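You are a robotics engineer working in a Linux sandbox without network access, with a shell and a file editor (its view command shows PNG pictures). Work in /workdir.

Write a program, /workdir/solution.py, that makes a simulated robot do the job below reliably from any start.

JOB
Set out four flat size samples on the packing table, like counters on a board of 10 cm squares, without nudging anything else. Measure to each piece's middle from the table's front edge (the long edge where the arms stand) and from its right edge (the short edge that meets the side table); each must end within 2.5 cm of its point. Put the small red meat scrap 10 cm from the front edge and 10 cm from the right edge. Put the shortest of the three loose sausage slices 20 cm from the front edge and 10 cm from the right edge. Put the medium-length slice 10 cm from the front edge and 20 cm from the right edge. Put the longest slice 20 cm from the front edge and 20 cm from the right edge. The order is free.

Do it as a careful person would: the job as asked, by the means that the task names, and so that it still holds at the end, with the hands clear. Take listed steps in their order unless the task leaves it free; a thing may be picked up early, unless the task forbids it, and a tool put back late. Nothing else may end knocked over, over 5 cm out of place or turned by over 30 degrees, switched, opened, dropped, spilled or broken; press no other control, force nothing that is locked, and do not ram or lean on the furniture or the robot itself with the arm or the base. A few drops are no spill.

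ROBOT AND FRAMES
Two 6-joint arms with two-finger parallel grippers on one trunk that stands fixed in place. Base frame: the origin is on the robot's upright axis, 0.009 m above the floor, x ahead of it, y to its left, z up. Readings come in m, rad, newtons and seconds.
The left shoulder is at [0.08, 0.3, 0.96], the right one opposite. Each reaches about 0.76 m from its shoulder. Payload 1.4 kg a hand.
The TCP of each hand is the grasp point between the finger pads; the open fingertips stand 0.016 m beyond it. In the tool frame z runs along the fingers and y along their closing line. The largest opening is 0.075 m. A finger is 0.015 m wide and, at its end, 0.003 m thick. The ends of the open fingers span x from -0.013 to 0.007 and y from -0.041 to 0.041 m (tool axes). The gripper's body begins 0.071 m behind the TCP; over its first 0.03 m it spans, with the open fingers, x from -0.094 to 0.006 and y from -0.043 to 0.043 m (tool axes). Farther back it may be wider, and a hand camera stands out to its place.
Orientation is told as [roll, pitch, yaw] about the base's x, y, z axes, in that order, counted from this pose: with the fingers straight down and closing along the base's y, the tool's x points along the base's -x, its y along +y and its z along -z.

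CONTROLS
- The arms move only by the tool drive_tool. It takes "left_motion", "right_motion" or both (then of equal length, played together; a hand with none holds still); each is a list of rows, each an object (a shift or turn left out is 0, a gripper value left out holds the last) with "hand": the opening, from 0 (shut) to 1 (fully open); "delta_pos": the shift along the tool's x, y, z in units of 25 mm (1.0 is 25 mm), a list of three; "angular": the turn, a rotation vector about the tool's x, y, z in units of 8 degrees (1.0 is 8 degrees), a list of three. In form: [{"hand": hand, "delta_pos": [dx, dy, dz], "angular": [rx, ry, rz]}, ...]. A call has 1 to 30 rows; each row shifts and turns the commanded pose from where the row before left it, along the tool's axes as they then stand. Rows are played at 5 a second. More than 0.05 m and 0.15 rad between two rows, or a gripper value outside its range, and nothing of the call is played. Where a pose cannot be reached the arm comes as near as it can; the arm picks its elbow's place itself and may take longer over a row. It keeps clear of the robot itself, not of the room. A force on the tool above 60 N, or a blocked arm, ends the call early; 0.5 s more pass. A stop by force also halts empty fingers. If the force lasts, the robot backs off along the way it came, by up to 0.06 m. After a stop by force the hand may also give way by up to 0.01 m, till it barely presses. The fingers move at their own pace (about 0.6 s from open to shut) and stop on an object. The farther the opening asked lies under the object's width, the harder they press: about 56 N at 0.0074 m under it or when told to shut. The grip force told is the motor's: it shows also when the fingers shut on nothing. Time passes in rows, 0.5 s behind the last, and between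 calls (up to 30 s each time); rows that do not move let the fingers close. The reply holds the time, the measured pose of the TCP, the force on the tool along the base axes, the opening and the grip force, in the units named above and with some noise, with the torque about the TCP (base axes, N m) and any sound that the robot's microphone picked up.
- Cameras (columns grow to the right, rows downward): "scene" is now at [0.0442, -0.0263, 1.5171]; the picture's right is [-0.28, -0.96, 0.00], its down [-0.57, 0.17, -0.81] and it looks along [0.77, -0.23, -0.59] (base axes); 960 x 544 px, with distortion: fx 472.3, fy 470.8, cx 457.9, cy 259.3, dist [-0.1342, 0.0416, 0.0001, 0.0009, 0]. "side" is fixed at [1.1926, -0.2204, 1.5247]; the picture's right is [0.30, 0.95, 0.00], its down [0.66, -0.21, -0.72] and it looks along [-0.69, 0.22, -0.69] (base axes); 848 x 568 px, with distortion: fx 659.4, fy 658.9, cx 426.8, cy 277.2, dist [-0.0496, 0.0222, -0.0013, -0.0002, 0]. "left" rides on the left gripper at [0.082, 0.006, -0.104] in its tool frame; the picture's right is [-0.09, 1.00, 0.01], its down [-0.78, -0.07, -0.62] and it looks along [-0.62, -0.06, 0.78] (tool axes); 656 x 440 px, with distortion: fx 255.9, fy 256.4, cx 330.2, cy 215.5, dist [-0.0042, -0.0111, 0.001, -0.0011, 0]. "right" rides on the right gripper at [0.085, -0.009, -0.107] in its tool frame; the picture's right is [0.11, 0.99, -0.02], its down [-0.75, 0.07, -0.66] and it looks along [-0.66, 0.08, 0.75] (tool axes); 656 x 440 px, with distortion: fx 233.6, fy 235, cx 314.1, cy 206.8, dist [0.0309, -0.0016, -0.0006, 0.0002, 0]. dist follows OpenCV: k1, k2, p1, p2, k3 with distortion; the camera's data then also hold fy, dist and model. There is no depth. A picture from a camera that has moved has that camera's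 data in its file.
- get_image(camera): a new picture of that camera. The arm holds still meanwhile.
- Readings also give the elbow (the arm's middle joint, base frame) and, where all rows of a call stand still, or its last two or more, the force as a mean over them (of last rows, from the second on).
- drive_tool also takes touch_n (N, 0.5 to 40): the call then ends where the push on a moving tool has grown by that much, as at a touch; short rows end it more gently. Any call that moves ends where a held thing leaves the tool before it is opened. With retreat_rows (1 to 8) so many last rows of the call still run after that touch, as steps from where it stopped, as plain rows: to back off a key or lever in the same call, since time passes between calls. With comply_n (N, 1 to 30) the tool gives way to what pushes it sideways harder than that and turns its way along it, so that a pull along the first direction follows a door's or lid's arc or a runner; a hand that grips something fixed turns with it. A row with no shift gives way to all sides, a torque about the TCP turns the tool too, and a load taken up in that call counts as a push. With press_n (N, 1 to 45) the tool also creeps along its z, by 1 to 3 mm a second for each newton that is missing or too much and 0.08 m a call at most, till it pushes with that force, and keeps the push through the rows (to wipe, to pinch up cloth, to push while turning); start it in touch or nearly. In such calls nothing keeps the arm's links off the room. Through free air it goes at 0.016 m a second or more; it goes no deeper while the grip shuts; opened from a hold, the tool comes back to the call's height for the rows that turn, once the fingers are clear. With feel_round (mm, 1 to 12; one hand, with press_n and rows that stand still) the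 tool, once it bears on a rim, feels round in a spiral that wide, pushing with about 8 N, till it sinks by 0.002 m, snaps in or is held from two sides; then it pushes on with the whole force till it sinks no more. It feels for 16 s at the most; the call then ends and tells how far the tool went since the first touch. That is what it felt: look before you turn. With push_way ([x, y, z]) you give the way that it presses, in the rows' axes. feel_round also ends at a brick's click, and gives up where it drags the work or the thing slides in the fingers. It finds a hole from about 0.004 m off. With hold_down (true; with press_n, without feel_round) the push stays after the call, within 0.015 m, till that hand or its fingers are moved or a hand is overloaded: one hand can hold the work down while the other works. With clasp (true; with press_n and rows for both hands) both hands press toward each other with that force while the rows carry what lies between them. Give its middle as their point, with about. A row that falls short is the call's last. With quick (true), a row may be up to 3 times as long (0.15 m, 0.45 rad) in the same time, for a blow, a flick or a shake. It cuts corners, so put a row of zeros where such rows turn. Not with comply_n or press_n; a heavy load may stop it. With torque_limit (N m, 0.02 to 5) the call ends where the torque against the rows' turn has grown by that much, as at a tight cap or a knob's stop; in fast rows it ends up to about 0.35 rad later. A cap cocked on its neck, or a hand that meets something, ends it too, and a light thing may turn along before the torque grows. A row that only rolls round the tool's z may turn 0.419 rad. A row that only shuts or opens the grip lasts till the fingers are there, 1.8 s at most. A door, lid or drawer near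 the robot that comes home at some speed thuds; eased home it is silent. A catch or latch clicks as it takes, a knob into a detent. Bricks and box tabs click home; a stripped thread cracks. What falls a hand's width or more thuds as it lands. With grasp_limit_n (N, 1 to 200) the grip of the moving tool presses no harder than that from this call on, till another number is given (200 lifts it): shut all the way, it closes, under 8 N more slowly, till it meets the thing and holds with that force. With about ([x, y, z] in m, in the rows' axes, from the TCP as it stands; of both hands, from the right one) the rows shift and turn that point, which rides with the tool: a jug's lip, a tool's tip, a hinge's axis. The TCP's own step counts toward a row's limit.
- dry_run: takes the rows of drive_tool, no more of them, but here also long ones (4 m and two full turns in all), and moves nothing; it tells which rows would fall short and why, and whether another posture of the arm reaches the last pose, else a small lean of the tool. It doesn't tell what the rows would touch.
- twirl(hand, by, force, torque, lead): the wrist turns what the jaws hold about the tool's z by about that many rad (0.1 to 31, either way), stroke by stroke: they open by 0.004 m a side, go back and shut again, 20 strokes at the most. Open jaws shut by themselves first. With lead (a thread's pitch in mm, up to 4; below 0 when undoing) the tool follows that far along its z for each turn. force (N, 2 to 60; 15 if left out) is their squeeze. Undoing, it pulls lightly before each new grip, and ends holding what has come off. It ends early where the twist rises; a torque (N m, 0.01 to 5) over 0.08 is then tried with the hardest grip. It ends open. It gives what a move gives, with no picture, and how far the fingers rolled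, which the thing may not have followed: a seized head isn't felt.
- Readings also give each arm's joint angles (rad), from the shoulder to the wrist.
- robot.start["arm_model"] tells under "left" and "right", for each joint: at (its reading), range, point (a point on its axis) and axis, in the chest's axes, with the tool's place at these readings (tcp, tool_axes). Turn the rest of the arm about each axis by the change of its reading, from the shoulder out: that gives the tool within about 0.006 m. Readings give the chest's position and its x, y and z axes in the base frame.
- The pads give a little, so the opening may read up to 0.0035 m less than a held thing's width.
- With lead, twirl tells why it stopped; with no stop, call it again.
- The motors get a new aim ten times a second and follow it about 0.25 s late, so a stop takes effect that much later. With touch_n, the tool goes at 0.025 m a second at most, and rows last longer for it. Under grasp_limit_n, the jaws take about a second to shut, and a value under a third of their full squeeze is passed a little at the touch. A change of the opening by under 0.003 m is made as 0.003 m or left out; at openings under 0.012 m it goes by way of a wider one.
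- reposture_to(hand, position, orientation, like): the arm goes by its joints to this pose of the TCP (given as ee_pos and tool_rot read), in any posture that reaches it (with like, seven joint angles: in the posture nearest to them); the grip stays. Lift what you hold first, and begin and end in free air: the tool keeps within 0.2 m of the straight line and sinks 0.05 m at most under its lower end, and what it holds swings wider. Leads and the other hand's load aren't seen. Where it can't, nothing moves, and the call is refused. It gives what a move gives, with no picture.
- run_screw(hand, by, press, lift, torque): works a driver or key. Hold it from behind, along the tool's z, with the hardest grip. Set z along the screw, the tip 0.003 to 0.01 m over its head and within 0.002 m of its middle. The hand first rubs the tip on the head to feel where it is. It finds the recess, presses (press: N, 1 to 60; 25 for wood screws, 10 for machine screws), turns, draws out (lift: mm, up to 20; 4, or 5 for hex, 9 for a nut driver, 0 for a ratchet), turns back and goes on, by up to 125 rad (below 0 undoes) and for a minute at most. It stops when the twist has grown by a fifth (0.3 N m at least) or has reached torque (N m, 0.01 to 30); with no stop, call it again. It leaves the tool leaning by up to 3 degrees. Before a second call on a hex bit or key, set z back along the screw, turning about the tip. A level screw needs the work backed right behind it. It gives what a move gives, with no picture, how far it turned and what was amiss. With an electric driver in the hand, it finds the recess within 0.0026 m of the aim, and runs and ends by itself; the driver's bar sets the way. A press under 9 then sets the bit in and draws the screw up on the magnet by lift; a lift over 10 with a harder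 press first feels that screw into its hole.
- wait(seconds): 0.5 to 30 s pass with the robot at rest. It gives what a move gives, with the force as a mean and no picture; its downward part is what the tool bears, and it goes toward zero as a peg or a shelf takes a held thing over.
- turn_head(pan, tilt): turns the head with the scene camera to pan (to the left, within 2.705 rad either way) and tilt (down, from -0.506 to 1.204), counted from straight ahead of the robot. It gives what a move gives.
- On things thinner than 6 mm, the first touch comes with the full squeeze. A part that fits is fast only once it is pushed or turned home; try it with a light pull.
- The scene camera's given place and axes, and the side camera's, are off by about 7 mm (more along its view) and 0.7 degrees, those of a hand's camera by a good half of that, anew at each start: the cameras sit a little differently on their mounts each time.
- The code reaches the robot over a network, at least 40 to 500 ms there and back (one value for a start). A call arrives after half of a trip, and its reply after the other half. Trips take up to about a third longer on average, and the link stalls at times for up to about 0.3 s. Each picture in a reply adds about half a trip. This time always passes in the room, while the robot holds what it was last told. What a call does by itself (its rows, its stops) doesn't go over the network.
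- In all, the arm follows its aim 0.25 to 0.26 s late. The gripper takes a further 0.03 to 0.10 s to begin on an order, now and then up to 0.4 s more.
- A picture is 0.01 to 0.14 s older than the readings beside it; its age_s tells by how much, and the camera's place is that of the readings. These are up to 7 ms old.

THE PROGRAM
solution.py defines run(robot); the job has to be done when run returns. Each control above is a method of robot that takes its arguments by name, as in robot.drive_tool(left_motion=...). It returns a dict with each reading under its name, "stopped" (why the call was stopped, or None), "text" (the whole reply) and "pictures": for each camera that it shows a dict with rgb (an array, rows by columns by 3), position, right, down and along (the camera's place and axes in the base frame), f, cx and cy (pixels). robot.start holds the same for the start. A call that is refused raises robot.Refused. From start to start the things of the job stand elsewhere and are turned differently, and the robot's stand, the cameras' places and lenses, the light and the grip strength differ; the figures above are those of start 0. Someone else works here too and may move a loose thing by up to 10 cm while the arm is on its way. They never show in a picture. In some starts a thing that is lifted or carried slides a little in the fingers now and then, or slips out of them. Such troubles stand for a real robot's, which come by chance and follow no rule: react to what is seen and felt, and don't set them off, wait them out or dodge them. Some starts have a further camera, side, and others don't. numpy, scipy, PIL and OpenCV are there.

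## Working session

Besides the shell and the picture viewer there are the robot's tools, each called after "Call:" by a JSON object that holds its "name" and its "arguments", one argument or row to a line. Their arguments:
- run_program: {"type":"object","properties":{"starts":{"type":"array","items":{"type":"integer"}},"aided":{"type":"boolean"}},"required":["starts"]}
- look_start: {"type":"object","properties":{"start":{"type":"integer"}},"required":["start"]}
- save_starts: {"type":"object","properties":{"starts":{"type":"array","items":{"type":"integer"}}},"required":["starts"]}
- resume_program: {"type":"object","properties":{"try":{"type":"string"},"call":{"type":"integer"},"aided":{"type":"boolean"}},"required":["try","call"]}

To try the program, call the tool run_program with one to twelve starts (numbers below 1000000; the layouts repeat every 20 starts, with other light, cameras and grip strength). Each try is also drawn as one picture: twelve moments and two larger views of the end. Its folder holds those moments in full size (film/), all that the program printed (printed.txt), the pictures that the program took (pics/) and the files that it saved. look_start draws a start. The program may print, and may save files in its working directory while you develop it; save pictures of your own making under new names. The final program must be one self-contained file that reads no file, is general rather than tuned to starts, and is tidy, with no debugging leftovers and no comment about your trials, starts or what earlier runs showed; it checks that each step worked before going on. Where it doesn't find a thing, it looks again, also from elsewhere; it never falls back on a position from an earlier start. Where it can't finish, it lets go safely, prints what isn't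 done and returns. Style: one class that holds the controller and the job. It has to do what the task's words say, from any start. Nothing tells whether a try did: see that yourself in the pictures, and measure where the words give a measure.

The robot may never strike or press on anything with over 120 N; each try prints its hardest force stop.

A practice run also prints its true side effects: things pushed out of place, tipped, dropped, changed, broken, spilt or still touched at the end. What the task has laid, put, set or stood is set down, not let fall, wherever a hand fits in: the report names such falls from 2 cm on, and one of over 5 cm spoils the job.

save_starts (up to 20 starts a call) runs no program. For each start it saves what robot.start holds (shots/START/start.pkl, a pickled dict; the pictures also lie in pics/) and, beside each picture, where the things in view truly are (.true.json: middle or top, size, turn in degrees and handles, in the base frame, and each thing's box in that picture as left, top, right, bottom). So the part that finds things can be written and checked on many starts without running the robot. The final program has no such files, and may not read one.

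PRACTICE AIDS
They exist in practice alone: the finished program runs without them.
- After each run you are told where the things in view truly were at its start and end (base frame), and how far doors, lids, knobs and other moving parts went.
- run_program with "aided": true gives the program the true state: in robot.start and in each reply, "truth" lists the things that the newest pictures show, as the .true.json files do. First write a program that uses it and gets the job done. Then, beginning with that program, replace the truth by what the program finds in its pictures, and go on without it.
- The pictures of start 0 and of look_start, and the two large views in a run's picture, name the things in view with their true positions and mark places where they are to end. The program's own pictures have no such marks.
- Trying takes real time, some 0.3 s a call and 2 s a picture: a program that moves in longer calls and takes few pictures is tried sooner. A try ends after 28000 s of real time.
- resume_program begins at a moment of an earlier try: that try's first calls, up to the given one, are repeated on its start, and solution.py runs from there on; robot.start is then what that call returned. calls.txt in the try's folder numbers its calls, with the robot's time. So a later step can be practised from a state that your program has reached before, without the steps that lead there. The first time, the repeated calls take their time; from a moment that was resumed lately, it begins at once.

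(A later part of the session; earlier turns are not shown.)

```bash
cd /workdir && sed -n 318,600p main.py
```

```text
def as_oval(mask, origin=(0, 0)):
    """The oval that matches a map's marked cells, and how well it does."""
    cells = origin + np.argwhere(mask) * MAP_STEP
    spread, ways = np.linalg.eigh(np.cov(cells.T))
    width, length = 4 * np.sqrt(np.maximum(spread, 1e-8))
    local = (cells - cells.mean(0)) @ ways
    radius = np.maximum(2 * np.linalg.norm(local / [width, length], axis=1), 1)
    return SimpleNamespace(
        at=np.r_[cells.mean(0), 0], length=length, width=width, heading=np.arctan2(ways[1, 1], ways[0, 1]),
        area=len(cells) * MAP_STEP ** 2, cells=cells, oval=(radius == 1).mean(),
        bulge=(np.linalg.norm(local, axis=1) * (1 - 1 / radius)).max())


def split_touching(mask):
    """The mask cut apart at its notches, if it bulges as ovals do only where they touch."""
    if as_oval(mask).bulge < 0.003:
        return [mask]
    contour = max(cv2.findContours(mask.astype(np.uint8), cv2.RETR_EXTERNAL, cv2.CHAIN_APPROX_NONE)[0], key=len)
    hull = np.sort(cv2.convexHull(contour, returnPoints=False), axis=0)
    try:
        notches = cv2.convexityDefects(contour, hull)
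    except cv2.error:
        notches = None
    if notches is None or len(notches) < 2:
        return [mask]
    shallow, deep = notches[np.argsort(notches[:, 0, 3])[-2:], 0]
    if deep[3] / 256 * MAP_STEP < 0.003:
        return [mask]
    start, end = contour[deep[2], 0], contour[shallow[2], 0]
    if shallow[3] / 256 * MAP_STEP < 0.0015:
        points = contour[:, 0]
        way_round = np.abs(np.arange(len(points)) - deep[2])
        way_round = np.minimum(way_round, len(points) - way_round)
        end = points[(way_round / (np.linalg.norm(points - start, axis=1) + 1)).argmax()]
    cut = cv2.line(mask.astype(np.uint8), tuple(map(int, start)), tuple(map(int, end)), 0, 1)
    labels, count = ndimage.label(cut)
    parts = [labels == label for label in range(1, count + 1) if (labels == label).sum() >= 25]
    return [bit for part in parts for bit in split_touching(part)] if len(parts) > 1 else [mask]


def red_patches(view, height, least):
    """The red patches that lie on a level plane of the table frame, each described as an oval.

    Its parts are what a patch would be if it were several pieces that touch.
    """
    points = grid(height * UP, np.eye(3), MAP_SPAN, MAP_SPAN)
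    rgb = cv2.GaussianBlur(view.rgb.astype(np.float32), (0, 0), 0.6) + 8
    red = sample(view, np.log(rgb[..., 0] / rgb[..., 1]), points)
    unseen = ~(sample(view, view.hidden, points) < 0.5)
    if unseen.all():
        return []
    red = np.nan_to_num(red - np.median(red[~unseen]))
    unseen = ndimage.binary_dilation(unseen, iterations=2)
    labels, _ = ndimage.label(red > 0.7 * least)

    def describe(box, mask):
        patch = as_oval(mask, MAP_SPAN[[box[0].start, box[1].start]])
        patch.redness = np.percentile(red[box][mask], 90)
        patch.cut = unseen[box][mask]
        patch.whole = not patch.cut.any()
        return patch

    patches = []
    for label, box in enumerate(ndimage.find_objects(labels), 1):
        own = labels[box] == label
        peak = np.percentile(red[box][own], 90)
        body = ndimage.binary_fill_holes(own & (red[box] > min(0.55 * peak, 0.33)))
        if own.sum() >= 25 and body.sum() >= 20 and peak >= least:
            patches.append(describe(box, body))
            patches[-1].parts = [describe(box, part) for part in split_touching(body)]
    return patches


def open_ground(piece, eye):
    """How far from the piece's middle toward the eye no rim hides the table."""
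    way = eye - piece.at
    to_rim = min([(piece.at[i] - RIM_WIDTH / 2) / -way[i] for i in (0, 1) if way[i] < 0], default=1)
    return (to_rim - (RIM_HEIGHT - OUTLINE_HEIGHT) / way[2]) * np.linalg.norm(way[:2])


def match_outline(piece, patch, eye):
    """A point of the piece and where the patch shows it from the eye; None if their shapes differ.

    From low down the top of a piece mirrors the room, so only its near outline counts.
    """
    toward = np.arctan2(*(eye - patch.at)[1::-1])
    if piece.firm:
        way, slant = level_way(toward), np.linalg.norm((eye - patch.at)[:2]) / eye[2]
        front = ((patch.cells - patch.at[:2]) @ way[:2]).max()
        depth = max(np.hypot(extent(piece, toward) + 0.002, slant * SCRAP_HEIGHT) / 2, front)
        middle = patch.at + (front - min(depth, open_ground(piece, eye))) * way
        return (piece.at, middle) if abs(extent(patch, toward + np.pi / 2) - piece.length) < 0.012 else None
    angles = toward + np.radians(np.arange(-90, 91, 15))
    ways = level_way(angles)[:, :2]
    outermost = (patch.cells @ ways.T).argmax(0)
    reach = (patch.cells[outermost] * ways).sum(1) - extent(piece, angles) / 2
    plain = ~patch.cut[outermost]
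    if plain.sum() < 8:
        return None
    middle = np.linalg.lstsq(ways[plain], reach[plain], rcond=None)[0]
    if np.std((ways @ middle - reach)[plain]) > 0.001 + 0.025 * piece.length:
        return None
    edge = extent(piece, toward) / 2 * level_way(toward)
    return piece.at + edge, np.r_[middle, 0] + edge


def recognise(piece, choices, eye, radius):
    """The piece's nearest match within the radius, from the first list of patches that has one; or None."""
    for choice in choices + [[part for patch in patches for part in patch.parts] for patches in choices]:
        matches = filter(None, (match_outline(piece, patch, eye) for patch in choice))
        match = min(matches, key=lambda pair: np.linalg.norm(pair[0] - pair[1]), default=None)
        if match and np.linalg.norm(match[0] - match[1]) < radius:
            return match
    return None


def oval_mask(pieces, span, margin=0.0):
    """Which cells of a square map the pieces cover."""
    x, y = np.meshgrid(span, span, indexing="ij")
    mask = np.zeros(x.shape, bool)
    for piece in pieces:
        dx, dy = x - piece.at[0], y - piece.at[1]
        along = (dx * np.cos(piece.heading) + dy * np.sin(piece.heading)) / (piece.length / 2 + margin)
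        across = (dy * np.cos(piece.heading) - dx * np.sin(piece.heading)) / (piece.width / 2 + margin)
        mask |= along ** 2 + across ** 2 <= 1
    return mask


def find_clutter(view, pieces):
    """The cells of the planning map under things other than the pieces, found by their outlines."""
    light = cv2.GaussianBlur(np.log(view.rgb.mean(2, dtype=np.float32) + 10), (0, 0), 1.0)
    edges = np.nan_to_num(sample(view, np.hypot(*np.gradient(light)), grid(0 * UP, np.eye(3), PLAN_SPAN, PLAN_SPAN)))
    inner = np.outer(PLAN_SPAN > 0.035, PLAN_SPAN > 0.035)
    marks = (edges > max(0.028, 4 * np.median(edges[inner]))) & inner & ~oval_mask(pieces, PLAN_SPAN, 0.01)
    labels, _ = ndimage.label(ndimage.binary_closing(marks, iterations=2), np.ones((3, 3)))
    clutter = np.zeros(marks.shape, np.uint8)
    for label in np.nonzero(np.bincount(labels.ravel())[1:] > 150)[0] + 1:
        cv2.fillConvexPoly(clutter, cv2.convexHull(np.argwhere(labels == label)[:, ::-1].astype(np.int32)), 1)
    return clutter > 0


def find_fingertip(view, light, side):
    """Where the dark finger at this y ends, as seen on the plane of its flat face; or None."""
    zs, ys = np.arange(-0.015, 0.05, 0.00025), np.arange(-0.02, 0.02, 0.00025)
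    origin = np.array([TIP[0], side, 0])
    patch = sample(view, light, grid(origin, np.eye(3)[:, [2, 1]], zs, ys))
    for contrast in (0.7, 0.55, 0.4, 0.28):
        labels, _ = ndimage.label(patch < np.nanpercentile(patch[:20], 10) + contrast)
        rows, columns = np.nonzero(labels == np.bincount(labels[:20].ravel())[1:].argmax() + 1)
        end, neck = rows > rows.max() - 10, rows > rows.max() - 45
        if 50 < rows.max() < len(zs) - 10 and np.ptp(ys[columns[end]]) < 0.006 and np.ptp(ys[columns[neck]]) < 0.013:
            return origin + [0, ys[columns[end]].mean(), zs[rows.max()]]
    return None


def find_camera_offset(view, opening):
    """How far a hand's camera sits off its given place (tool frame), by the fingertips; or None."""
    light = np.log(view.rgb.mean(2, dtype=np.float32) + 10)
    span = opening + 0.003
    tips = [find_fingertip(view, light, side * span / 2) for side in (-1, 1)]
    if any(tip is None for tip in tips):
        return None
    apart = tips[1] - tips[0]
    if abs(apart[2]) > 0.003 or abs(span / apart[1] - 1) > 0.2:
        return None
    return TIP - view.place - span / apart[1] * (np.mean(tips, 0) - view.place)


# ---------------------------------------------------------------- the job

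class SampleLayout:
    """Controller for both arms and the job itself."""

    def __init__(self, robot):
        self.robot = robot
        self.reading = robot.start
        self.chest = np.array(robot.start["chest position"])
        self.arms = {}
        for hand in HANDS:
            camera = as_view(robot.start["pictures"][hand])
            reframe(camera, *read_pose(self.reading, hand))
            offset = find_camera_offset(camera, robot.start[f"{hand}_width"])
            self.arms[hand] = SimpleNamespace(
                model=robot.start["arm_model"][hand],
                command=read_pose(self.reading, hand),   # the pose last sent to the arm
                bend=np.zeros(7),               # true joint angles less read ones
                bend_doubt=np.diag(PLAY ** 2),  # their covariance
                shift=np.zeros(3),              # true place less reckoned place, table frame
                doubt=FIRST_DOUBT,              # how far the shift may be off
                attitude=None,                  # the true tool axes last asked for
                housing=camera.place - 0.014 * camera.axes[:, 2],
                camera_offsets=[] if offset is None else [offset],
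                sightings=[], low=False, pinching=False)
        self.corner, self.axes = np.zeros(3), np.eye(3)
        self.head = None
        self.pieces = {}
        self.sizes = {}
        self.clutter = None
        self.scrap_flat = True
        self.failed_yaws = {name: [] for name in GOALS}

    # ------------------------------------------------------------ the whole job

    def run(self):
        tries = dict.fromkeys(GOALS, 0)
        try:
            for hand in HANDS:
                self.park(hand)
            self.survey()
            while sum(tries.values()) < MOST_MOVES and (move := self.next_move(tries)):
                name, spot, grip = move
                try:
                    self.straddle(self.pieces[name], spot, grip)
                    self.pinch(grip.hand, self.pieces[name], tries[name])
                    self.place(self.pieces[name], spot, grip)
                except (Setback, self.robot.Refused) as setback:
                    print(f"Setback with the {name}: {setback}.")
                    self.failed_yaws[name].append(grip.yaw)
                tries[name] += 1
                self.withdraw(grip.hand)
                self.survey()
        except (Setback, self.robot.Refused) as setback:
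            print(f"Stopped: {setback}.")
        self.report()

    def miss(self, name):
        return np.linalg.norm(self.pieces[name].at[:2] - GOALS[name])

    def report(self):
        for name in GOALS:
            if name not in self.pieces:
                print(f"Not done: the {name} was not found.")
            elif self.miss(name) > ALLOWED_MISS:
                print(f"Not done: the {name} lies {100 * self.miss(name):.1f} cm from its point.")
            elif name == SCRAP and not self.scrap_flat:
                print(f"Not done: the {name} is at its point but may stand on its edge.")
            else:
                print(f"The {name} lies {100 * self.miss(name):.1f} cm from its point.")

    def next_move(self, tries):
        """The piece to move next, where to and with which grip; None if there is nothing to do."""
        due = [name for name in GOALS if name in self.pieces
               and (self.miss(name) > min(AIMED_MISS + 0.001 * tries[name], ALLOWED_MISS)
                    or name == SCRAP and not self.scrap_flat and tries[name] < 8)]

        def blocked(name):
            others = [self.pieces[other] for other in due if other != name]
            goal, size = np.r_[GOALS[name], 0], self.pieces[name].length
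            return any(np.linalg.norm(border(other, other.at, other.heading) - goal, axis=1).min() < 0.3 * size + 0.01
                       or np.linalg.norm(other.at - goal) < 0.03 for other in others)

        for name in sorted(due, key=lambda name: (blocked(name), tries[name] // 3)):
            piece = self.pieces[name]
            spots = [] if blocked(name) else [np.r_[GOALS[name], 0]]
            for spot in spots + self.waiting_spots(piece):
                grip = self.plan_grip(piece, spot, HANDS)
                if grip is not None:
                    return name, spot, grip
        return None

    # ------------------------------------------------------------ picking and placing

    def straddle(self, piece, spot, grip):
        """Sets the open fingertips on the table on either side of the piece's middle."""
        hand = grip.hand
        arm = self.arms[hand]
        arm.sightings = []
        lookout = self.lookout(piece, grip, 0.075)
        self.reach_out(hand, lookout, grip.tool, max(grip.opening, 0.05))
        if not self.sight(hand, piece, needed=False):
            self.glide(hand, lookout + 0.035 * grip.tool[:, 1], grip.tool)
            self.sight(hand, piece, needed=True)
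        better = self.plan_grip(piece, spot, [hand])
        if better is None:
            raise Setback("it is out of reach")
        vars(grip).update(vars(better))
        arm.low = True
        self.glide(hand, self.lookout(piece, grip, 0.04), grip.tool, grip.opening)
        self.sight(hand, piece, needed=not piece.firm)      # glare or a rim may hide the small scrap
        for _ in range(4):
            self.settle(hand, grip.tip + 0.02 * UP, grip.tool)
            self.touch_down(hand, grip.tip, grip.tool)
```

```bash
cd /workdir && sed -n 600,862p main.py; cat dev_tail.py
```

```text
            self.touch_down(hand, grip.tip, grip.tool)
            self.sight(hand, piece, needed=not piece.firm, touching=True)
            off = (self.tip_pose(hand)[0] - grip.tip) @ turn(grip.yaw * UP)
            if abs(off[0]) < 0.002 + 0.08 * piece.length and abs(off[1]) < grip.margin - 0.002:
                grip.offset = (piece.at - self.tip_pose(hand)[0]) @ turn(grip.yaw * UP) * [1, 0, 0]
                self.glide(hand, grip.tip - 0.006 * UP, grip.tool, free=False)
                return
            self.rise(hand, 0.018)
        raise Setback("the fingers did not come down round it")

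    def pinch(self, hand, piece, tries):
        """Closes the jaws a little into a soft piece, or until they hold a firm one lightly."""
        self.arms[hand].pinching = True
        if not piece.firm:
            self.jaws(hand, piece.width + 0.012, piece.width, PINCHES[min(tries, len(PINCHES) - 1)] * piece.width)
            return
        self.scrap_flat = False
        lengthwise = abs(np.sin(piece.heading - self.hand_yaw(hand))) > 0.7
        self.jaws(hand, extent(piece, self.hand_yaw(hand) + np.pi / 2) + 0.009)
        opening = min(0.92 * piece.width, 0.0083)
        for _ in range(7):
            self.jaws(hand, opening + 0.007, opening, force=GRIP_FORCE if lengthwise else 200)
            force = self.reading[f"{hand}_finger_force"]
            if GRIP_FORCE / 2 < force < 2.4 * GRIP_FORCE:
                return
            opening += 0.0003 if force > GRIP_FORCE else -0.0011
            if opening < 0.0025:
                break
        raise Setback("the fingers found no hold on it")

    def place(self, piece, spot, grip):
        """Carries the held piece low to its spot, sets it on the table and lets go."""
        hand = grip.hand
        release = self.plan_release(piece, spot, grip)
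        height = self.carrying_height(piece, grip, release)
        self.rise(hand, 0.014)
        self.check_hold(piece, grip)
        self.rise(hand, height)
        self.glide(hand, release.tip + height * UP, release.tool, stride=0.012)
        self.check_hold(piece, grip)
        self.settle(hand, release.tip + 0.014 * UP, release.tool)
        self.touch_down(hand, release.tip, release.tool)
        width = self.reading[f"{hand}_width"]
        self.let_go(hand)
        if piece.firm:
            self.scrap_flat = FLAT_GRIP[0] <= width <= FLAT_GRIP[1]
            if width < FLAT_GRIP[0]:    # it stands on its edge: a finger brushes it over
                self.glide(hand, release.tip + 0.012 * UP + 0.022 * release.tool[:, 1], release.tool, stride=0.004)

    def let_go(self, hand):
        width = self.reading[f"{hand}_width"]
        self.jaws(hand, width + 0.005, 1.4 * width + 0.01)
        self.arms[hand].pinching = False

    def withdraw(self, hand):
        """Sets down whatever the hand may still hold, lifts it straight off the table and parks it."""
        arm = self.arms[hand]
        if arm.pinching:
            with suppress(Setback):
                self.touch_down(hand, self.tip_pose(hand)[0] * [1, 1, 0], arm.attitude)
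            self.let_go(hand)
        if arm.low:
            for height, stride in ((0.03, 0.006), (0.075, 0.025)):
                with suppress(Setback):
                    self.rise(hand, height, stride)
            arm.low = False
        self.park(hand)

    # ------------------------------------------------------------ planning

    def obstacles(self, moved):
        """Height and distance map of everything that the hand has to keep off."""
        def layer(height, mask):
            outside, inside = (cv2.distanceTransform(part.astype(np.uint8), cv2.DIST_L2, 5) for part in (~mask, mask))
            return height, (outside - inside).clip(-500, 500) * PLAN_STEP

        x, y = np.meshgrid(PLAN_SPAN, PLAN_SPAN, indexing="ij")
        others = oval_mask([piece for piece in self.pieces.values() if piece is not moved], PLAN_SPAN)
        depth = ndimage.distance_transform_edt(self.clutter) * PLAN_STEP
        rim = (x > -0.008) & (np.minimum(x, y) < RIM_WIDTH / 2)
        return [layer(PIECE_HEIGHT, others), layer(RIM_HEIGHT, rim), layer(0.018, self.clutter),
                layer(0.045, depth > 0.04), layer(0.1, (y < -0.04) & (x > 0))]

    def hand_clearance(self, hand, obstacles, tips, tools, openings):
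        """For each pose, how far the fingers and body, and how far the camera, stay from obstacles."""
        shut, spread = (np.vstack(hand_parts(opening)) for opening in (0.0, 1.0))
        points = shut - TIP + np.reshape(openings, (-1, 1, 1)) * (spread - shut)
        points = tips[:, None] + points @ tools.transpose(0, 2, 1)
        housing = tips + tools @ (self.arms[hand].housing - TIP)
        return (clearance(obstacles, points).min(1),
                np.minimum(clearance(obstacles, housing), housing[:, 2]) - 0.018)

    def crowding(self, hand, obstacles, tips, tools, openings):
        """A cost for poses that bring the hand near obstacles; infinite where it would hit one."""
        fingers, camera = self.hand_clearance(hand, obstacles, tips, tools, openings)
        cost = 6 * shortfall(fingers, 0.016) + 6 * shortfall(camera, 0.02)
        return np.where((fingers > -0.003) & (camera > 0), cost, np.inf)

    def reachable(self, hand, tips, tools, spare=0.08):
        return self.joints_for(hand, tips, tools, spare)[1]

    def plan_grip(self, piece, spot, hands, off_middle=0.0):
        """The best way to pinch the piece such that the same hand and tilt can lay it on the spot.

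        A slice whose middle is out of reach is taken near its end.
        """
        obstacles = self.obstacles(piece)
        yaw, tilt = (part.ravel() for part in np.meshgrid(YAWS, TILTS))
        tools = attitude(yaw, tilt)
        askew = (piece.heading - yaw + np.pi / 2) % np.pi - np.pi / 2
        slant = tilt / np.radians(42)
        behind = (np.maximum(0.0047 - 0.011 * slant, -0.003)[:, None] * level_way(yaw)
                  + off_middle * level_way(yaw + askew))
        span = extent(piece, yaw + np.pi / 2)
        awkward = 2.5 * np.sin(askew) ** 2 + slant ** 4 + 0.3 * shortfall(slant, 0.15) + 0.1 * yaw ** 2
        if piece.firm:      # tilted fingers meet it only with a narrow corner and may squeeze it out ahead
            awkward += (3 * np.sin(askew) ** 4 + 3 * slant ** 3 + (1 + 3 * slant) * np.sin(2 * askew) ** 4
                        + 6 * slant * shortfall(clearance(obstacles, piece.at + 0.02 * level_way(yaw)), 0.045))
        for failed in self.failed_yaws[piece.name][1:]:
            awkward += 1.5 * np.exp(-((yaw - failed) / 0.3) ** 2)
        best = None
        for hand in hands:
            usable = self.reachable(hand, piece.at - behind + 0.022 * UP, tools)
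            if not usable.any():
                continue
            landing = np.where(self.reachable(hand, spot - behind + 0.022 * UP, tools),
                               self.crowding(hand, obstacles, spot - behind, tools, piece.width + 0.016), np.inf)
            landing = np.repeat(landing.reshape(len(TILTS), -1).min(1), len(YAWS))
            for margin in (0.013, 0.009, 0.006):
                opening = np.minimum(span + 2 * margin, OPENING)
                cost = (self.crowding(hand, obstacles, piece.at - behind, tools, opening) + landing
                        + 4 * shortfall((opening - span) / 2, 0.013) + awkward)
                cost[~usable | (opening < span + 0.008)] = np.inf
                i = cost.argmin()
                if cost[i] < (np.inf if best is None else best.cost):
                    best = SimpleNamespace(cost=cost[i], hand=hand, yaw=yaw[i], tilt=tilt[i], tool=tools[i],
                                           tip=piece.at - behind[i], opening=opening[i], askew=askew[i],
                                           margin=(opening[i] - span[i]) / 2)
        if best is None and not piece.firm and not off_middle:
            return self.plan_grip(piece, spot, hands, 0.28 * piece.length)
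        return best

    def lookout(self, piece, grip, height):
        """A place at this height from which the hand sees all of the piece, as far as there is room."""
        ahead = np.array([-0.8 * height, -0.4 * height, 0, 0.02, 0.04])
        places = grip.tip + height * UP + ahead[:, None] * level_way(grip.yaw)
        tools = np.tile(grip.tool, (len(places), 1, 1))
        room = np.min(self.hand_clearance(grip.hand, self.obstacles(piece), places, tools, OPENING), 0)
        in_view = [open_ground(piece, eye) for eye in places + grip.tool @ (self.arms[grip.hand].housing - TIP)]
        return places[(2 * np.minimum(room, 0.015) + np.minimum(in_view, 0.016)).argmax()]

    def plan_release(self, piece, spot, grip):
        """The hand's pose that lays the held piece on the spot, turned to leave room all round."""
        hand = grip.hand
        obstacles = self.obstacles(piece)
        now = self.hand_yaw(hand)
        yaw = now + np.radians(np.arange(-120, 121, 4.0))
        tools = attitude(yaw, np.full_like(yaw, grip.tilt))
        tips = spot - turn(yaw[:, None] * UP) @ grip.offset
        outline = border(piece, spot, yaw + grip.askew / 2)
        cost = (self.crowding(hand, obstacles, tips, tools, self.reading[f"{hand}_width"] + 0.016)
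                + 6 * shortfall(clearance(obstacles, outline).min(1), 0.025) + 0.5 * (yaw - now) ** 2)
        for name, other in self.pieces.items():
            if other is not piece and self.miss(name) > ALLOWED_MISS:
                apart = np.linalg.norm(outline - np.r_[GOALS[name], 0], axis=2).min(1)
                cost += 3 * shortfall(apart - other.length / 2, 0.025)
        cost[~self.reachable(hand, tips + 0.018 * UP, tools, spare=0.06)] = np.inf
        i = cost.argmin()
        if not np.isfinite(cost[i]):
            raise Setback("the hand cannot lay it there")
        return SimpleNamespace(tip=tips[i], tool=tools[i], yaw=yaw[i])

    def carrying_height(self, piece, grip, release):
        """The lowest height at which the hand and the piece clear everything on their way."""
        obstacles = self.obstacles(piece)
        share = np.linspace(0, 1, 25)
        start = self.tip_pose(grip.hand)[0] * [1, 1, 0]
        yaw = self.hand_yaw(grip.hand) + share * (release.yaw - self.hand_yaw(grip.hand))
        tools = attitude(yaw, np.full_like(yaw, grip.tilt))
        for height in np.arange(0.016, 0.045, 0.004):
            tips = start + share[:, None] * (release.tip - start) + height * UP
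            outline = border(piece, tips + turn(yaw[:, None] * UP) @ grip.offset, yaw + grip.askew / 2)
            room = self.hand_clearance(grip.hand, obstacles, tips, tools, self.reading[f"{grip.hand}_width"])
            if min(np.min(room), clearance(obstacles, outline).min()) > 0.011:
                break
        return height

    def waiting_spots(self, piece):
        """Free places for a piece that cannot go to its point in one move."""
        x, y = np.meshgrid(np.arange(0.06, 0.25, 0.02), np.arange(0.05, 0.3, 0.02))
        spots = np.c_[x.ravel(), y.ravel(), np.zeros(x.size)]
        cost = 6 * shortfall(clearance(self.obstacles(piece), spots), piece.length / 2 + 0.02)
        for name, other in self.pieces.items():
            if other is not piece:
                apart = np.linalg.norm(spots[:, :2] - GOALS[name], axis=1)
                cost += 3 * shortfall(apart, (piece.length + other.length) / 2)
        cost[np.linalg.norm(spots - piece.at, axis=1) < 0.04] = np.inf
        return list(spots[np.argsort(cost)[:3]])

    # ------------------------------------------------------------ seeing with the head

    def head_view(self, pan, tilt):
        if self.head is None or np.abs(np.subtract(self.head, (pan, tilt))).max() > 0.05:
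            self.head = (float(pan), float(min(tilt, 1.15)))
            self.reading = self.robot.turn_head(pan=self.head[0], tilt=self.head[1])
            self.reading = self.robot.wait(seconds=0.5)
        view = as_view(self.robot.get_image(camera="scene")["pictures"]["scene"])
        level(view)
        return view

    def look_at_corner(self, aside):
        """A head picture of the work area, in the table frame, which it sets anew; or None."""
        if self.clutter is None:
            for pan, tilt in ((0, 0.9), (-0.45, 0.85), (0.45, 0.85)):
                frame = find_corner(self.head_view(pan + aside[0], tilt + aside[1]), BENCH_HEIGHT)
                if frame is not None:
                    self.corner, self.axes = frame
                    break
            else:
                return None
        x, y, z = self.corner + self.axes @ [0.18, 0.15, 0] - [0.03, 0, 1.5]
        view = self.head_view(np.arctan2(y, x) + aside[0], np.arctan2(-z, np.hypot(x, y)) + aside[1])
        frame = find_corner(view, BENCH_HEIGHT)
        if frame is None:
            return None
        self.corner, self.axes = frame
        reframe(view, *frame)
        return view

    def look_from_above(self, place):
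        """A picture from the nearer hand held high over this place; or None."""
        if self.clutter is None:
            return None
        hand = "left" if (self.corner + self.axes @ place)[1] > 0 else "right"
        self.reach_out(hand, place + 0.13 * UP, attitude(0.0, np.radians(-10)), OPENING)
        view = self.hand_view(hand)
        self.park(hand)
        return view

    def survey(self):
        """Maps the table with the arms parked; looks again from elsewhere for what is missing."""
        self.pieces = {}
        for aside in ((0, 0), (0.3, 0.15), (-0.3, -0.15)):
            if len(self.pieces) < len(GOALS) and (view := self.look_at_corner(aside)):
                found, clutter = self.find_pieces(view)
                if len(found) >= len(self.pieces):
                    self.pieces, self.clutter = found, clutter
        for place in np.array([[0.07, 0.09, 0], [0.07, 0.28, 0]]):
            if len(self.pieces) < len(GOALS) and (view := self.look_from_above(place)):
                for name, piece in self.find_pieces(view)[0].items():
                    if all(np.linalg.norm(piece.at - other.at) > other.width / 2 for other in self.pieces.values()):
                        self.pieces.setdefault(name, piece)

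    def find_pieces(self, view):
        """The loose pieces by name, and the map of all else. Patches are cut up only while a piece is missing."""
        found = {}
        for least in REDNESS:
            patches = sorted(red_patches(view, 0.4 * PIECE_HEIGHT, least), key=lambda patch: -patch.bulge)
            patches = [patch for patch in patches if patch.at[:2].min() > 0]
            covered = ndimage.binary_erosion(find_clutter(view, patches), iterations=3)
            patches = [p for p in patches if not covered[tuple(((p.at[:2] - PLAN_SPAN[0]) / PLAN_STEP).astype(int))]]
            for count in range(len(patches) + 1):
                cut_up = [part for patch in patches[:count] for part in patch.parts] + patches[count:]


SIDE = False
MOST_MOVES = 12
import functools, traceback
np.set_printoptions(precision=1, suppress=True, linewidth=200)
_log = open('debug.txt', 'w')
def _p(*a): print(*a, file=_log, flush=True)
_n = [0]
def _wrap(name, after):
    f = getattr(SampleLayout, name)
    @functools.wraps(f)
    def g(self, *a, **k):
        try:
            r = f(self, *a, **k)
        except Exception as e:
            _p('  !!', name, repr(e)); raise
        _p('%5.1f #%d' % (self.reading['t'], _n[0]), name, *after(self, r, *a, **k))
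        return r
    setattr(SampleLayout, name, g)
def _tip(s, h): 
    t, R = s.tip_pose(h)
    return 'tip', t * 1000, 'w %.1f f %.1f' % (s.reading[h + '_width'] * 1000, s.reading[h + '_finger_force']), 'tilt %.0f roll %.1f' % (np.degrees(np.arccos(-R[2, 2])), np.degrees(R[2, 1]))
_wrap('survey', lambda s, r: ['corner', s.corner * 1000] + ['\n     %s %s %.0fx%.0f h%.0f oval %.2f red %.2f' % (n, p.at[:2] * 1000, p.length * 1000, p.width * 1000, np.degrees(p.heading), p.oval, p.redness) for n, p in s.pieces.items()])
_wrap('plan_grip', lambda s, r, *a: [None] if r is None else [r.hand, 'cost %.1f yaw %.0f tilt %.0f open %.0f' % (r.cost, np.degrees(r.yaw), np.degrees(r.tilt), r.opening * 1000), 'tip', r.tip * 1000, 'to', a[1][:2] * 1000])
_wrap('plan_release', lambda s, r, *a: [r.tip * 1000, 'yaw %.0f' % np.degrees(r.yaw)])
_wrap('carrying_height', lambda s, r, *a: [round(r * 1000)])
_wrap('sight', lambda s, r, h, *a, **k: ['shift', s.arms[h].shift * 1000, 'bend', np.degrees(s.arms[h].bend[3:]), 'n', len(s.arms[h].sightings), 'seen', r, 'cam', len(s.arms[h].camera_offsets), *_tip(s, h)[:2]])
_wrap('check_hold', lambda s, r, p, g: [s.reading[g.hand + '_width'], s.reading[g.hand + '_finger_force'], 'end nan'])
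_wrap('touch_down', lambda s, r, h, *a: ['shift', s.arms[h].shift * 1000, *_tip(s, h)])
for _m in ('glide', 'jaws'):
    _wrap(_m, lambda s, r, h, *a, **k: _tip(s, h))
class _R:
    def __init__(s, r): s._r = r; s.start = r.start; s.Refused = r.Refused
    def __getattr__(s, n):
        f = getattr(s._r, n)
        def g(*a, **k):
            _n[0] += 1
            r = f(*a, **k)
            if n == 'drive_tool':
                h = 'left' if 'left_motion' in k else 'right'
                print(_n[0], len(k[h + '_motion']), r['t'], r[h + '_ee_pos'], r[h + '_tool_rot'], r[h + '_ft_force'], r[h + '_width'], r[h + '_finger_force'], [l for l in r['text'].split('\n') if not l.startswith(('left_', 'right_', 't:', 'chest', 'head', 'right joints', 'left joints'))], file=_calls, flush=True)
            return r
        return g
_calls = open('drive.txt', 'w')
def run(robot):
    SampleLayout(_R(robot)).run()
```

Call:
{"name": "run_program", "arguments": {
  "starts": [40,41,43,44,46,47,48,52,54,57]
}}

```text
start 40: the program ran to its end; ended at 309 s after 215 calls; force stops 0; side effects: none; picture: runs/025_start40/film.png
truly, at the start (base frame, m): sausage scrap middle [0.599, -0.213, 0.844], turned 113.0 degrees; packing table top [0.822, 0.59, 0.841], turned -90.0 degrees; loose sausage slice middle [0.675, -0.329, 0.844]; loose sausage slice middle [0.677, -0.219, 0.845]; loose sausage slice middle [0.656, -0.109, 0.846]; slice of the part-filled pouch middle [0.497, -0.069, 0.853]; slice of the part-filled pouch middle [0.504, -0.061, 0.846]; slice of the part-filled pouch middle [0.523, -0.054, 0.853]; part-filled pouch middle [0.516, -0.026, 0.853]; slice of the part-filled pouch middle [0.525, -0.035, 0.846]; slice of the part-filled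 pouch middle [0.542, -0.032, 0.853]; slice of the part-filled pouch middle [0.548, -0.012, 0.846]; slice of the part-filled pouch middle [0.56, -0.009, 0.853]
truly, at the end (base frame, m): sausage scrap middle [0.504, -0.294, 0.844], turned 142.0 degrees; packing table top [0.822, 0.59, 0.841], turned -90.0 degrees; loose sausage slice middle [0.614, -0.304, 0.845]; loose sausage slice middle [0.505, -0.198, 0.846]; loose sausage slice middle [0.613, -0.195, 0.846]; top pouch of the fan middle [0.596, 0.494, 0.844]; lower pouch of the fan middle [0.599, 0.491, 0.842]; lower pouch of the fan middle [0.61, 0.484, 0.843]; lower pouch of the fan middle [0.612, 0.476, 0.843]; lower pouch of the fan middle [0.613, 0.475, 0.842]
truly, parts that move: kitchen scale tare button slides from 0 (shut) to 2 (open) mm: -0 at the start, -0 to -0 on the way, -0 at the end
Setback with the shortest slice: it is not between the fingers.
The meat scrap lies 0.5 cm from its point.
The medium slice lies 0.2 cm from its point.
The shortest slice lies 0.8 cm from its point.
The longest slice lies 0.9 cm from its point.

start 41: the program ran to its end; ended at 309 s after 207 calls; force stops 0; side effects: none; picture: runs/025_start41/film.png
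truly, at the start (base frame, m): sausage scrap middle [0.479, -0.159, 0.852], turned 69.0 degrees; packing table top [0.729, 0.62, 0.85], turned -84.0 degrees; loose sausage slice middle [0.678, -0.309, 0.853]; loose sausage slice middle [0.669, -0.2, 0.854]; loose sausage slice middle [0.637, -0.092, 0.854]; slice of the part-filled pouch middle [0.474, -0.069, 0.861]; slice of the part-filled pouch middle [0.48, -0.061, 0.854]; slice of the part-filled pouch middle [0.499, -0.051, 0.861]; part-filled pouch middle [0.488, -0.024, 0.861]; slice of the part-filled pouch middle [0.498, -0.033, 0.854]; slice of the part-filled pouch middle [0.515, -0.028, 0.861]; top pouch of the fan middle [0.513, 0.501, 0.852]; lower pouch of the fan middle [0.517, 0.498, 0.85]; lower pouch of the fan middle [0.532, 0.485, 0.852]; lower pouch of the fan middle [0.533, 0.484, 0.851]; lower pouch of the fan middle [0.528, 0.493, 0.851]
truly, at the end (base frame, m): sausage scrap middle [0.498, -0.304, 0.852], turned 61.0 degrees; packing table top [0.729, 0.62, 0.85], turned -84.0 degrees; loose sausage slice middle [0.598, -0.293, 0.853]; loose sausage slice middle [0.489, -0.2, 0.854]; loose sausage slice middle [0.584, -0.194, 0.854]; top pouch of the fan middle [0.513, 0.501, 0.852]; lower pouch of the fan middle [0.517, 0.498, 0.85]; lower pouch of the fan middle [0.528, 0.493, 0.851]; lower pouch of the fan middle [0.532, 0.485, 0.852]; lower pouch of the fan middle [0.533, 0.484, 0.851]
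truly, parts that move: kitchen scale tare button slides from 0 (shut) to 2 (open) mm: -0 at the start, -0 to -0 on the way, -0 at the end
Setback with the medium slice: it is not between the fingers.
Setback with the medium slice: it is not between the fingers.
Setback with the medium slice: it is not between the fingers.
Setback with the shortest slice: it is not between the fingers.
The meat scrap lies 0.3 cm from its point.
The medium slice lies 0.6 cm from its point.
The shortest slice lies 0.1 cm from its point.
The longest slice lies 0.3 cm from its point.

start 43: the program ran to its end; ended at 170 s after 130 calls; force stops 0; side effects: none; picture: runs/025_start43/film.png
truly, at the start (base frame, m): sausage scrap middle [0.521, -0.437, 0.856], turned -147.0 degrees; packing table top [0.704, 0.557, 0.853], turned -84.0 degrees; loose sausage slice middle [0.667, -0.373, 0.856]; loose sausage slice middle [0.656, -0.264, 0.857]; loose sausage slice middle [0.622, -0.157, 0.858]; top pouch of the fan middle [0.49, 0.435, 0.856]; lower pouch of the fan middle [0.493, 0.432, 0.854]; lower pouch of the fan middle [0.509, 0.419, 0.855]; lower pouch of the fan middle [0.505, 0.427, 0.855]; lower pouch of the fan middle [0.51, 0.418, 0.854]; sealed sausage pack middle [0.636, 0.545, 0.868], turned 19.0 degrees
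truly, at the end (base frame, m): sausage scrap middle [0.491, -0.371, 0.856], turned -122.0 degrees; packing table top [0.704, 0.557, 0.853], turned -84.0 degrees; loose sausage slice middle [0.596, -0.362, 0.856]; loose sausage slice middle [0.483, -0.271, 0.857]; loose sausage slice middle [0.581, -0.261, 0.858]; top pouch of the fan middle [0.49, 0.435, 0.856]; lower pouch of the fan middle [0.493, 0.432, 0.854]; lower pouch of the fan middle [0.505, 0.427, 0.855]; lower pouch of the fan middle [0.509, 0.419, 0.855]; lower pouch of the fan middle [0.51, 0.418, 0.854]; sealed sausage pack middle [0.565, 0.7, 0.868], turned -167.0 degrees; sealed sausage pack middle [0.552, 0.786, 0.898], turned 10.0 degrees
truly, parts that move: kitchen scale tare button slides from 0 (shut) to 2 (open) mm: -0 at the start, -0 to -0 on the way, -0 at the end
solution.py:1151: RuntimeWarning: invalid value encountered in arccos
  return 'tip', t * 1000, 'w %.1f f %.1f' % (s.reading[h + '_width'] * 1000, s.reading[h + '_finger_force']), 'tilt %.0f roll %.1f' % (np.degrees(np.arccos(-R[2, 2])), np.degrees(R[2, 1]))
The meat scrap lies 0.2 cm from its point.
The medium slice lies 0.4 cm from its point.
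The shortest slice lies 0.8 cm from its point.
The longest slice lies 0.6 cm from its point.

start 44: the program ran to its end; ended at 275 s after 183 calls; force stops 0; side effects: none; picture: runs/025_start44/film.png
truly, at the start (base frame, m): sausage scrap middle [0.46, -0.363, 0.856], turned 34.0 degrees; packing table top [0.715, 0.636, 0.854], turned -84.0 degrees; loose sausage slice middle [0.667, -0.293, 0.857]; loose sausage slice middle [0.657, -0.184, 0.858]; loose sausage slice middle [0.624, -0.077, 0.858]; top pouch of the fan middle [0.499, 0.517, 0.856]; lower pouch of the fan middle [0.503, 0.514, 0.854]; lower pouch of the fan middle [0.518, 0.501, 0.856]; lower pouch of the fan middle [0.519, 0.5, 0.855]; lower pouch of the fan middle [0.514, 0.508, 0.855]; part-filled pouch middle [0.476, -0.009, 0.865]; slice of the part-filled pouch middle [0.518, 0.012, 0.865]; slice of the part-filled pouch middle [0.506, 0.008, 0.858]; slice of the part-filled pouch middle [0.503, -0.013, 0.866]; slice of the part-filled pouch middle [0.486, -0.017, 0.858]; slice of the part-filled pouch middle [0.486, -0.036, 0.866]
truly, at the end (base frame, m): sausage scrap middle [0.484, -0.283, 0.857], turned 41.0 degrees; packing table top [0.715, 0.636, 0.854], turned -84.0 degrees; loose sausage slice middle [0.587, -0.281, 0.857]; loose sausage slice middle [0.479, -0.192, 0.858]; loose sausage slice middle [0.575, -0.176, 0.858]; top pouch of the fan middle [0.499, 0.517, 0.856]; lower pouch of the fan middle [0.503, 0.514, 0.854]; lower pouch of the fan middle [0.514, 0.508, 0.855]; lower pouch of the fan middle [0.518, 0.501, 0.856]; lower pouch of the fan middle [0.519, 0.5, 0.855]
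truly, parts that move: kitchen scale tare button slides from 0 (shut) to 2 (open) mm: -0 at the start, -0 to -0 on the way, -0 at the end
Setback with the medium slice: it is not between the fingers.
Setback with the shortest slice: it is not between the fingers.
The meat scrap lies 0.7 cm from its point.
The medium slice lies 0.3 cm from its point.
The shortest slice lies 0.3 cm from its point.
The longest slice lies 0.3 cm from its point.

start 46: the program ran to its end; ended at 268 s after 163 calls; force stops 0; side effects: none; picture: runs/025_start46/film.png
truly, at the start (base frame, m): sausage scrap middle [0.586, -0.361, 0.844], turned 68.0 degrees; packing table top [0.739, 0.612, 0.841], turned -85.0 degrees; loose sausage slice middle [0.677, -0.317, 0.844]; loose sausage slice middle [0.668, -0.208, 0.845]; loose sausage slice middle [0.638, -0.1, 0.846]; part-filled pouch middle [0.49, -0.03, 0.852]; slice of the part-filled pouch middle [0.475, -0.074, 0.853]; slice of the part-filled pouch middle [0.482, -0.066, 0.845]; slice of the part-filled pouch middle [0.5, -0.038, 0.845]; slice of the part-filled pouch middle [0.5, -0.057, 0.853]; slice of the part-filled pouch middle [0.517, -0.034, 0.853]; slice of the part-filled pouch middle [0.521, -0.013, 0.845]; slice of the part-filled pouch middle [0.533, -0.009, 0.853]
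truly, at the end (base frame, m): sausage scrap middle [0.495, -0.311, 0.844], turned 33.0 degrees; packing table top [0.739, 0.612, 0.841], turned -85.0 degrees; loose sausage slice middle [0.604, -0.299, 0.844]; loose sausage slice middle [0.496, -0.208, 0.845]; loose sausage slice middle [0.594, -0.191, 0.846]; top pouch of the fan middle [0.522, 0.496, 0.844]; lower pouch of the fan middle [0.525, 0.493, 0.842]; lower pouch of the fan middle [0.537, 0.487, 0.843]; lower pouch of the fan middle [0.54, 0.479, 0.843]; lower pouch of the fan middle [0.541, 0.479, 0.842]
truly, parts that move: kitchen scale tare button slides from 0 (shut) to 2 (open) mm: -0 at the start, -0 to -0 on the way, -0 at the end
Setback with the medium slice: it is not between the fingers.
The meat scrap lies 0.8 cm from its point.
The medium slice lies 0.5 cm from its point.
The shortest slice lies 0.2 cm from its point.
The longest slice lies 0.4 cm from its point.

start 47: the program ran to its end; ended at 253 s after 153 calls; force stops 0; side effects: none; picture: runs/025_start47/film.png
truly, at the start (base frame, m): sausage scrap middle [0.355, -0.253, 0.855], turned 105.0 degrees; packing table top [0.695, 0.628, 0.852], turned -87.0 degrees; loose sausage slice middle [0.607, -0.299, 0.855]; loose sausage slice middle [0.602, -0.189, 0.856]; loose sausage slice middle [0.574, -0.081, 0.857]; slice of the part-filled pouch middle [0.413, -0.051, 0.863]; slice of the part-filled pouch middle [0.419, -0.043, 0.856]; slice of the part-filled pouch middle [0.438, -0.034, 0.864]; part-filled pouch middle [0.429, -0.007, 0.863]; slice of the part-filled pouch middle [0.439, -0.016, 0.856]; slice of the part-filled pouch middle [0.455, -0.012, 0.864]; lower pouch of the fan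 middle [0.493, 0.501, 0.854]; lower pouch of the fan middle [0.494, 0.5, 0.853]; top pouch of the fan middle [0.475, 0.517, 0.855]; lower pouch of the fan middle [0.478, 0.515, 0.852]; lower pouch of the fan middle [0.489, 0.508, 0.853]
truly, at the end (base frame, m): sausage scrap middle [0.431, -0.283, 0.855], turned 106.0 degrees; packing table top [0.695, 0.628, 0.852], turned -87.0 degrees; loose sausage slice middle [0.532, -0.281, 0.855]; loose sausage slice middle [0.428, -0.189, 0.856]; loose sausage slice middle [0.522, -0.176, 0.857]; top pouch of the fan middle [0.475, 0.517, 0.855]; lower pouch of the fan middle [0.478, 0.515, 0.852]; lower pouch of the fan middle [0.489, 0.508, 0.853]; lower pouch of the fan middle [0.493, 0.501, 0.854]; lower pouch of the fan middle [0.494, 0.5, 0.853]
truly, parts that move: kitchen scale tare button slides from 0 (shut) to 2 (open) mm: -0 at the start, -0 to -0 on the way, -0 at the end
The meat scrap lies 0.1 cm from its point.
The medium slice lies 0.6 cm from its point.
The shortest slice lies 0.3 cm from its point.
The longest slice lies 0.2 cm from its point.

start 48: the program ran to its end; ended at 236 s after 158 calls; force stops 0; side effects: none; picture: runs/025_start48/film.png
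truly, at the start (base frame, m): sausage scrap middle [0.467, -0.342, 0.853], turned -92.0 degrees; loose sausage slice middle [0.601, -0.291, 0.854]; loose sausage slice middle [0.598, -0.181, 0.854]; loose sausage slice middle [0.572, -0.072, 0.855]; lower pouch of the fan middle [0.503, 0.511, 0.853]; lower pouch of the fan middle [0.504, 0.51, 0.851]; top pouch of the fan middle [0.485, 0.528, 0.853]; lower pouch of the fan middle [0.488, 0.526, 0.851]; lower pouch of the fan middle [0.5, 0.519, 0.852]; part-filled pouch middle [0.428, 0.005, 0.862]; slice of the part-filled pouch middle [0.472, 0.024, 0.862]; slice of the part-filled pouch middle [0.46, 0.02, 0.855]; slice of the part-filled pouch middle [0.455, 0.0, 0.862]; slice of the part-filled pouch middle [0.438, -0.004, 0.855]; slice of the part-filled pouch middle [0.437, -0.022, 0.862]; slice of the part-filled pouch middle [0.418, -0.031, 0.855]
truly, at the end (base frame, m): sausage scrap middle [0.424, -0.272, 0.853], turned -90.0 degrees; loose sausage slice middle [0.515, -0.272, 0.854]; loose sausage slice middle [0.413, -0.182, 0.855]; loose sausage slice middle [0.513, -0.167, 0.855]; top pouch of the fan middle [0.485, 0.528, 0.853]; lower pouch of the fan middle [0.488, 0.526, 0.851]; lower pouch of the fan middle [0.5, 0.519, 0.852]; lower pouch of the fan middle [0.503, 0.511, 0.853]; lower pouch of the fan middle [0.504, 0.51, 0.851]
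Setback with the medium slice: it is not between the fingers.
The meat scrap lies 0.1 cm from its point.
The medium slice lies 1.0 cm from its point.
The shortest slice lies 0.8 cm from its point.
The longest slice lies 0.5 cm from its point.

start 52: the program ran to its end; ended at 219 s after 161 calls; force stops 0; side effects: none; picture: runs/025_start52/film.png
truly, at the start (base frame, m): sausage scrap middle [0.366, 0.126, 0.852], turned -8.0 degrees; packing table top [0.64, 1.131, 0.849], turned -83.0 degrees; loose sausage slice middle [0.609, 0.201, 0.852]; loose sausage slice middle [0.597, 0.31, 0.853]; loose sausage slice middle [0.563, 0.417, 0.854]; slice of the part-filled pouch middle [0.399, 0.437, 0.861]; slice of the part-filled pouch middle [0.424, 0.455, 0.861]; part-filled pouch middle [0.413, 0.482, 0.86]; slice of the part-filled pouch middle [0.423, 0.474, 0.853]; slice of the part-filled pouch middle [0.44, 0.479, 0.861]; slice of the part-filled pouch middle [0.443, 0.5, 0.853]; slice of the part-filled pouch middle [0.455, 0.504, 0.861]; steel tray middle [0.623, -0.603, 0.869], turned -79.0 degrees
truly, at the end (base frame, m): sausage scrap middle [0.431, 0.206, 0.852], turned 3.0 degrees; packing table top [0.64, 1.131, 0.849], turned -83.0 degrees; loose sausage slice middle [0.527, 0.22, 0.852]; loose sausage slice middle [0.417, 0.305, 0.853]; loose sausage slice middle [0.517, 0.321, 0.854]; slice of the part-filled pouch middle [0.399, 0.437, 0.861]; part-filled pouch middle [0.413, 0.482, 0.86]; slice of the part-filled pouch middle [0.406, 0.445, 0.853]; slice of the part-filled pouch middle [0.424, 0.455, 0.861]; slice of the part-filled pouch middle [0.423, 0.474, 0.853]; slice of the part-filled pouch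 middle [0.44, 0.479, 0.861]; slice of the part-filled pouch middle [0.443, 0.5, 0.853]; slice of the part-filled pouch middle [0.455, 0.504, 0.861]; steel tray middle [0.623, -0.603, 0.869], turned -79.0 degrees
truly, parts that move: kitchen scale tare button slides from 0 (shut) to 2 (open) mm: -0 at the start, -0 to -0 on the way, -0 at the end
Setback with the medium slice: it is not between the fingers.
The meat scrap lies 0.2 cm from its point.
The medium slice lies 0.4 cm from its point.
The shortest slice lies 0.5 cm from its point.
The longest slice lies 0.4 cm from its point.

start 54: the program ran to its end; ended at 221 s after 127 calls; force stops 0; side effects: none; picture: runs/025_start54/film.png
truly, at the start (base frame, m): sausage scrap middle [0.554, 0.258, 0.851], turned -24.0 degrees; packing table top [0.723, 1.054, 0.849], turned -85.0 degrees; loose sausage slice middle [0.668, 0.125, 0.852]; loose sausage slice middle [0.658, 0.234, 0.853]; loose sausage slice middle [0.627, 0.342, 0.853]; slice of the part-filled pouch middle [0.464, 0.366, 0.86]; slice of the part-filled pouch middle [0.471, 0.374, 0.853]; slice of the part-filled pouch middle [0.489, 0.384, 0.861]; part-filled pouch middle [0.479, 0.411, 0.86]; slice of the part-filled pouch middle [0.489, 0.402, 0.853]; slice of the part-filled pouch middle [0.506, 0.407, 0.861]; slice of the part-filled pouch middle [0.521, 0.432, 0.86]
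truly, at the end (base frame, m): sausage scrap middle [0.487, 0.135, 0.852], turned -15.0 degrees; packing table top [0.723, 1.054, 0.849], turned -85.0 degrees; loose sausage slice middle [0.59, 0.148, 0.852]; loose sausage slice middle [0.476, 0.23, 0.853]; loose sausage slice middle [0.578, 0.241, 0.853]; part-filled pouch middle [0.479, 0.411, 0.86]; slice of the part-filled pouch middle [0.464, 0.366, 0.86]; slice of the part-filled pouch middle [0.471, 0.374, 0.853]; slice of the part-filled pouch middle [0.489, 0.402, 0.853]; slice of the part-filled pouch middle [0.489, 0.384, 0.861]; slice of the part-filled pouch middle [0.506, 0.407, 0.861]; slice of the part-filled pouch middle [0.51, 0.427, 0.853]; slice of the part-filled pouch middle [0.521, 0.432, 0.86]
truly, parts that move: kitchen scale tare button slides from 0 (shut) to 2 (open) mm: -0 at the start, -0 to -0 on the way, -0 at the end
The meat scrap lies 0.3 cm from its point.
The medium slice lies 0.6 cm from its point.
The shortest slice lies 0.5 cm from its point.
The longest slice lies 0.1 cm from its point.

start 57: the program ran to its end; ended at 227 s after 137 calls; force stops 0; side effects: none; picture: runs/025_start57/film.png
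truly, at the start (base frame, m): sausage scrap middle [0.447, -0.379, 0.848], turned 62.0 degrees; loose sausage slice middle [0.602, -0.32, 0.849]; loose sausage slice middle [0.6, -0.211, 0.85]; loose sausage slice middle [0.575, -0.101, 0.85]; top pouch of the fan middle [0.492, 0.499, 0.848]; lower pouch of the fan middle [0.51, 0.482, 0.848]; lower pouch of the fan middle [0.496, 0.497, 0.846]; lower pouch of the fan middle [0.511, 0.481, 0.847]; lower pouch of the fan middle [0.507, 0.49, 0.847]; slice of the part-filled pouch middle [0.475, -0.005, 0.857]; part-filled pouch middle [0.432, -0.023, 0.857]; slice of the part-filled pouch middle [0.464, -0.009, 0.85]; slice of the part-filled pouch middle [0.458, -0.029, 0.858]; slice of the part-filled pouch middle [0.441, -0.032, 0.85]; slice of the part-filled pouch middle [0.44, -0.051, 0.858]; slice of the part-filled pouch middle [0.422, -0.059, 0.85]
truly, at the end (base frame, m): sausage scrap middle [0.425, -0.302, 0.849], turned 83.0 degrees; loose sausage slice middle [0.522, -0.302, 0.849]; loose sausage slice middle [0.416, -0.21, 0.85]; loose sausage slice middle [0.513, -0.199, 0.85]; top pouch of the fan middle [0.492, 0.499, 0.848]; lower pouch of the fan middle [0.496, 0.497, 0.846]; lower pouch of the fan middle [0.507, 0.49, 0.847]; lower pouch of the fan middle [0.51, 0.482, 0.848]; lower pouch of the fan middle [0.511, 0.481, 0.847]
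truly, parts that move: kitchen scale tare button slides from 0 (shut) to 2 (open) mm: -0 at the start, -0 to -0 on the way, -0 at the end
The meat scrap lies 0.0 cm from its point.
The medium slice lies 0.9 cm from its point.
The shortest slice lies 0.3 cm from its point.
The longest slice lies 0.6 cm from its point.
```

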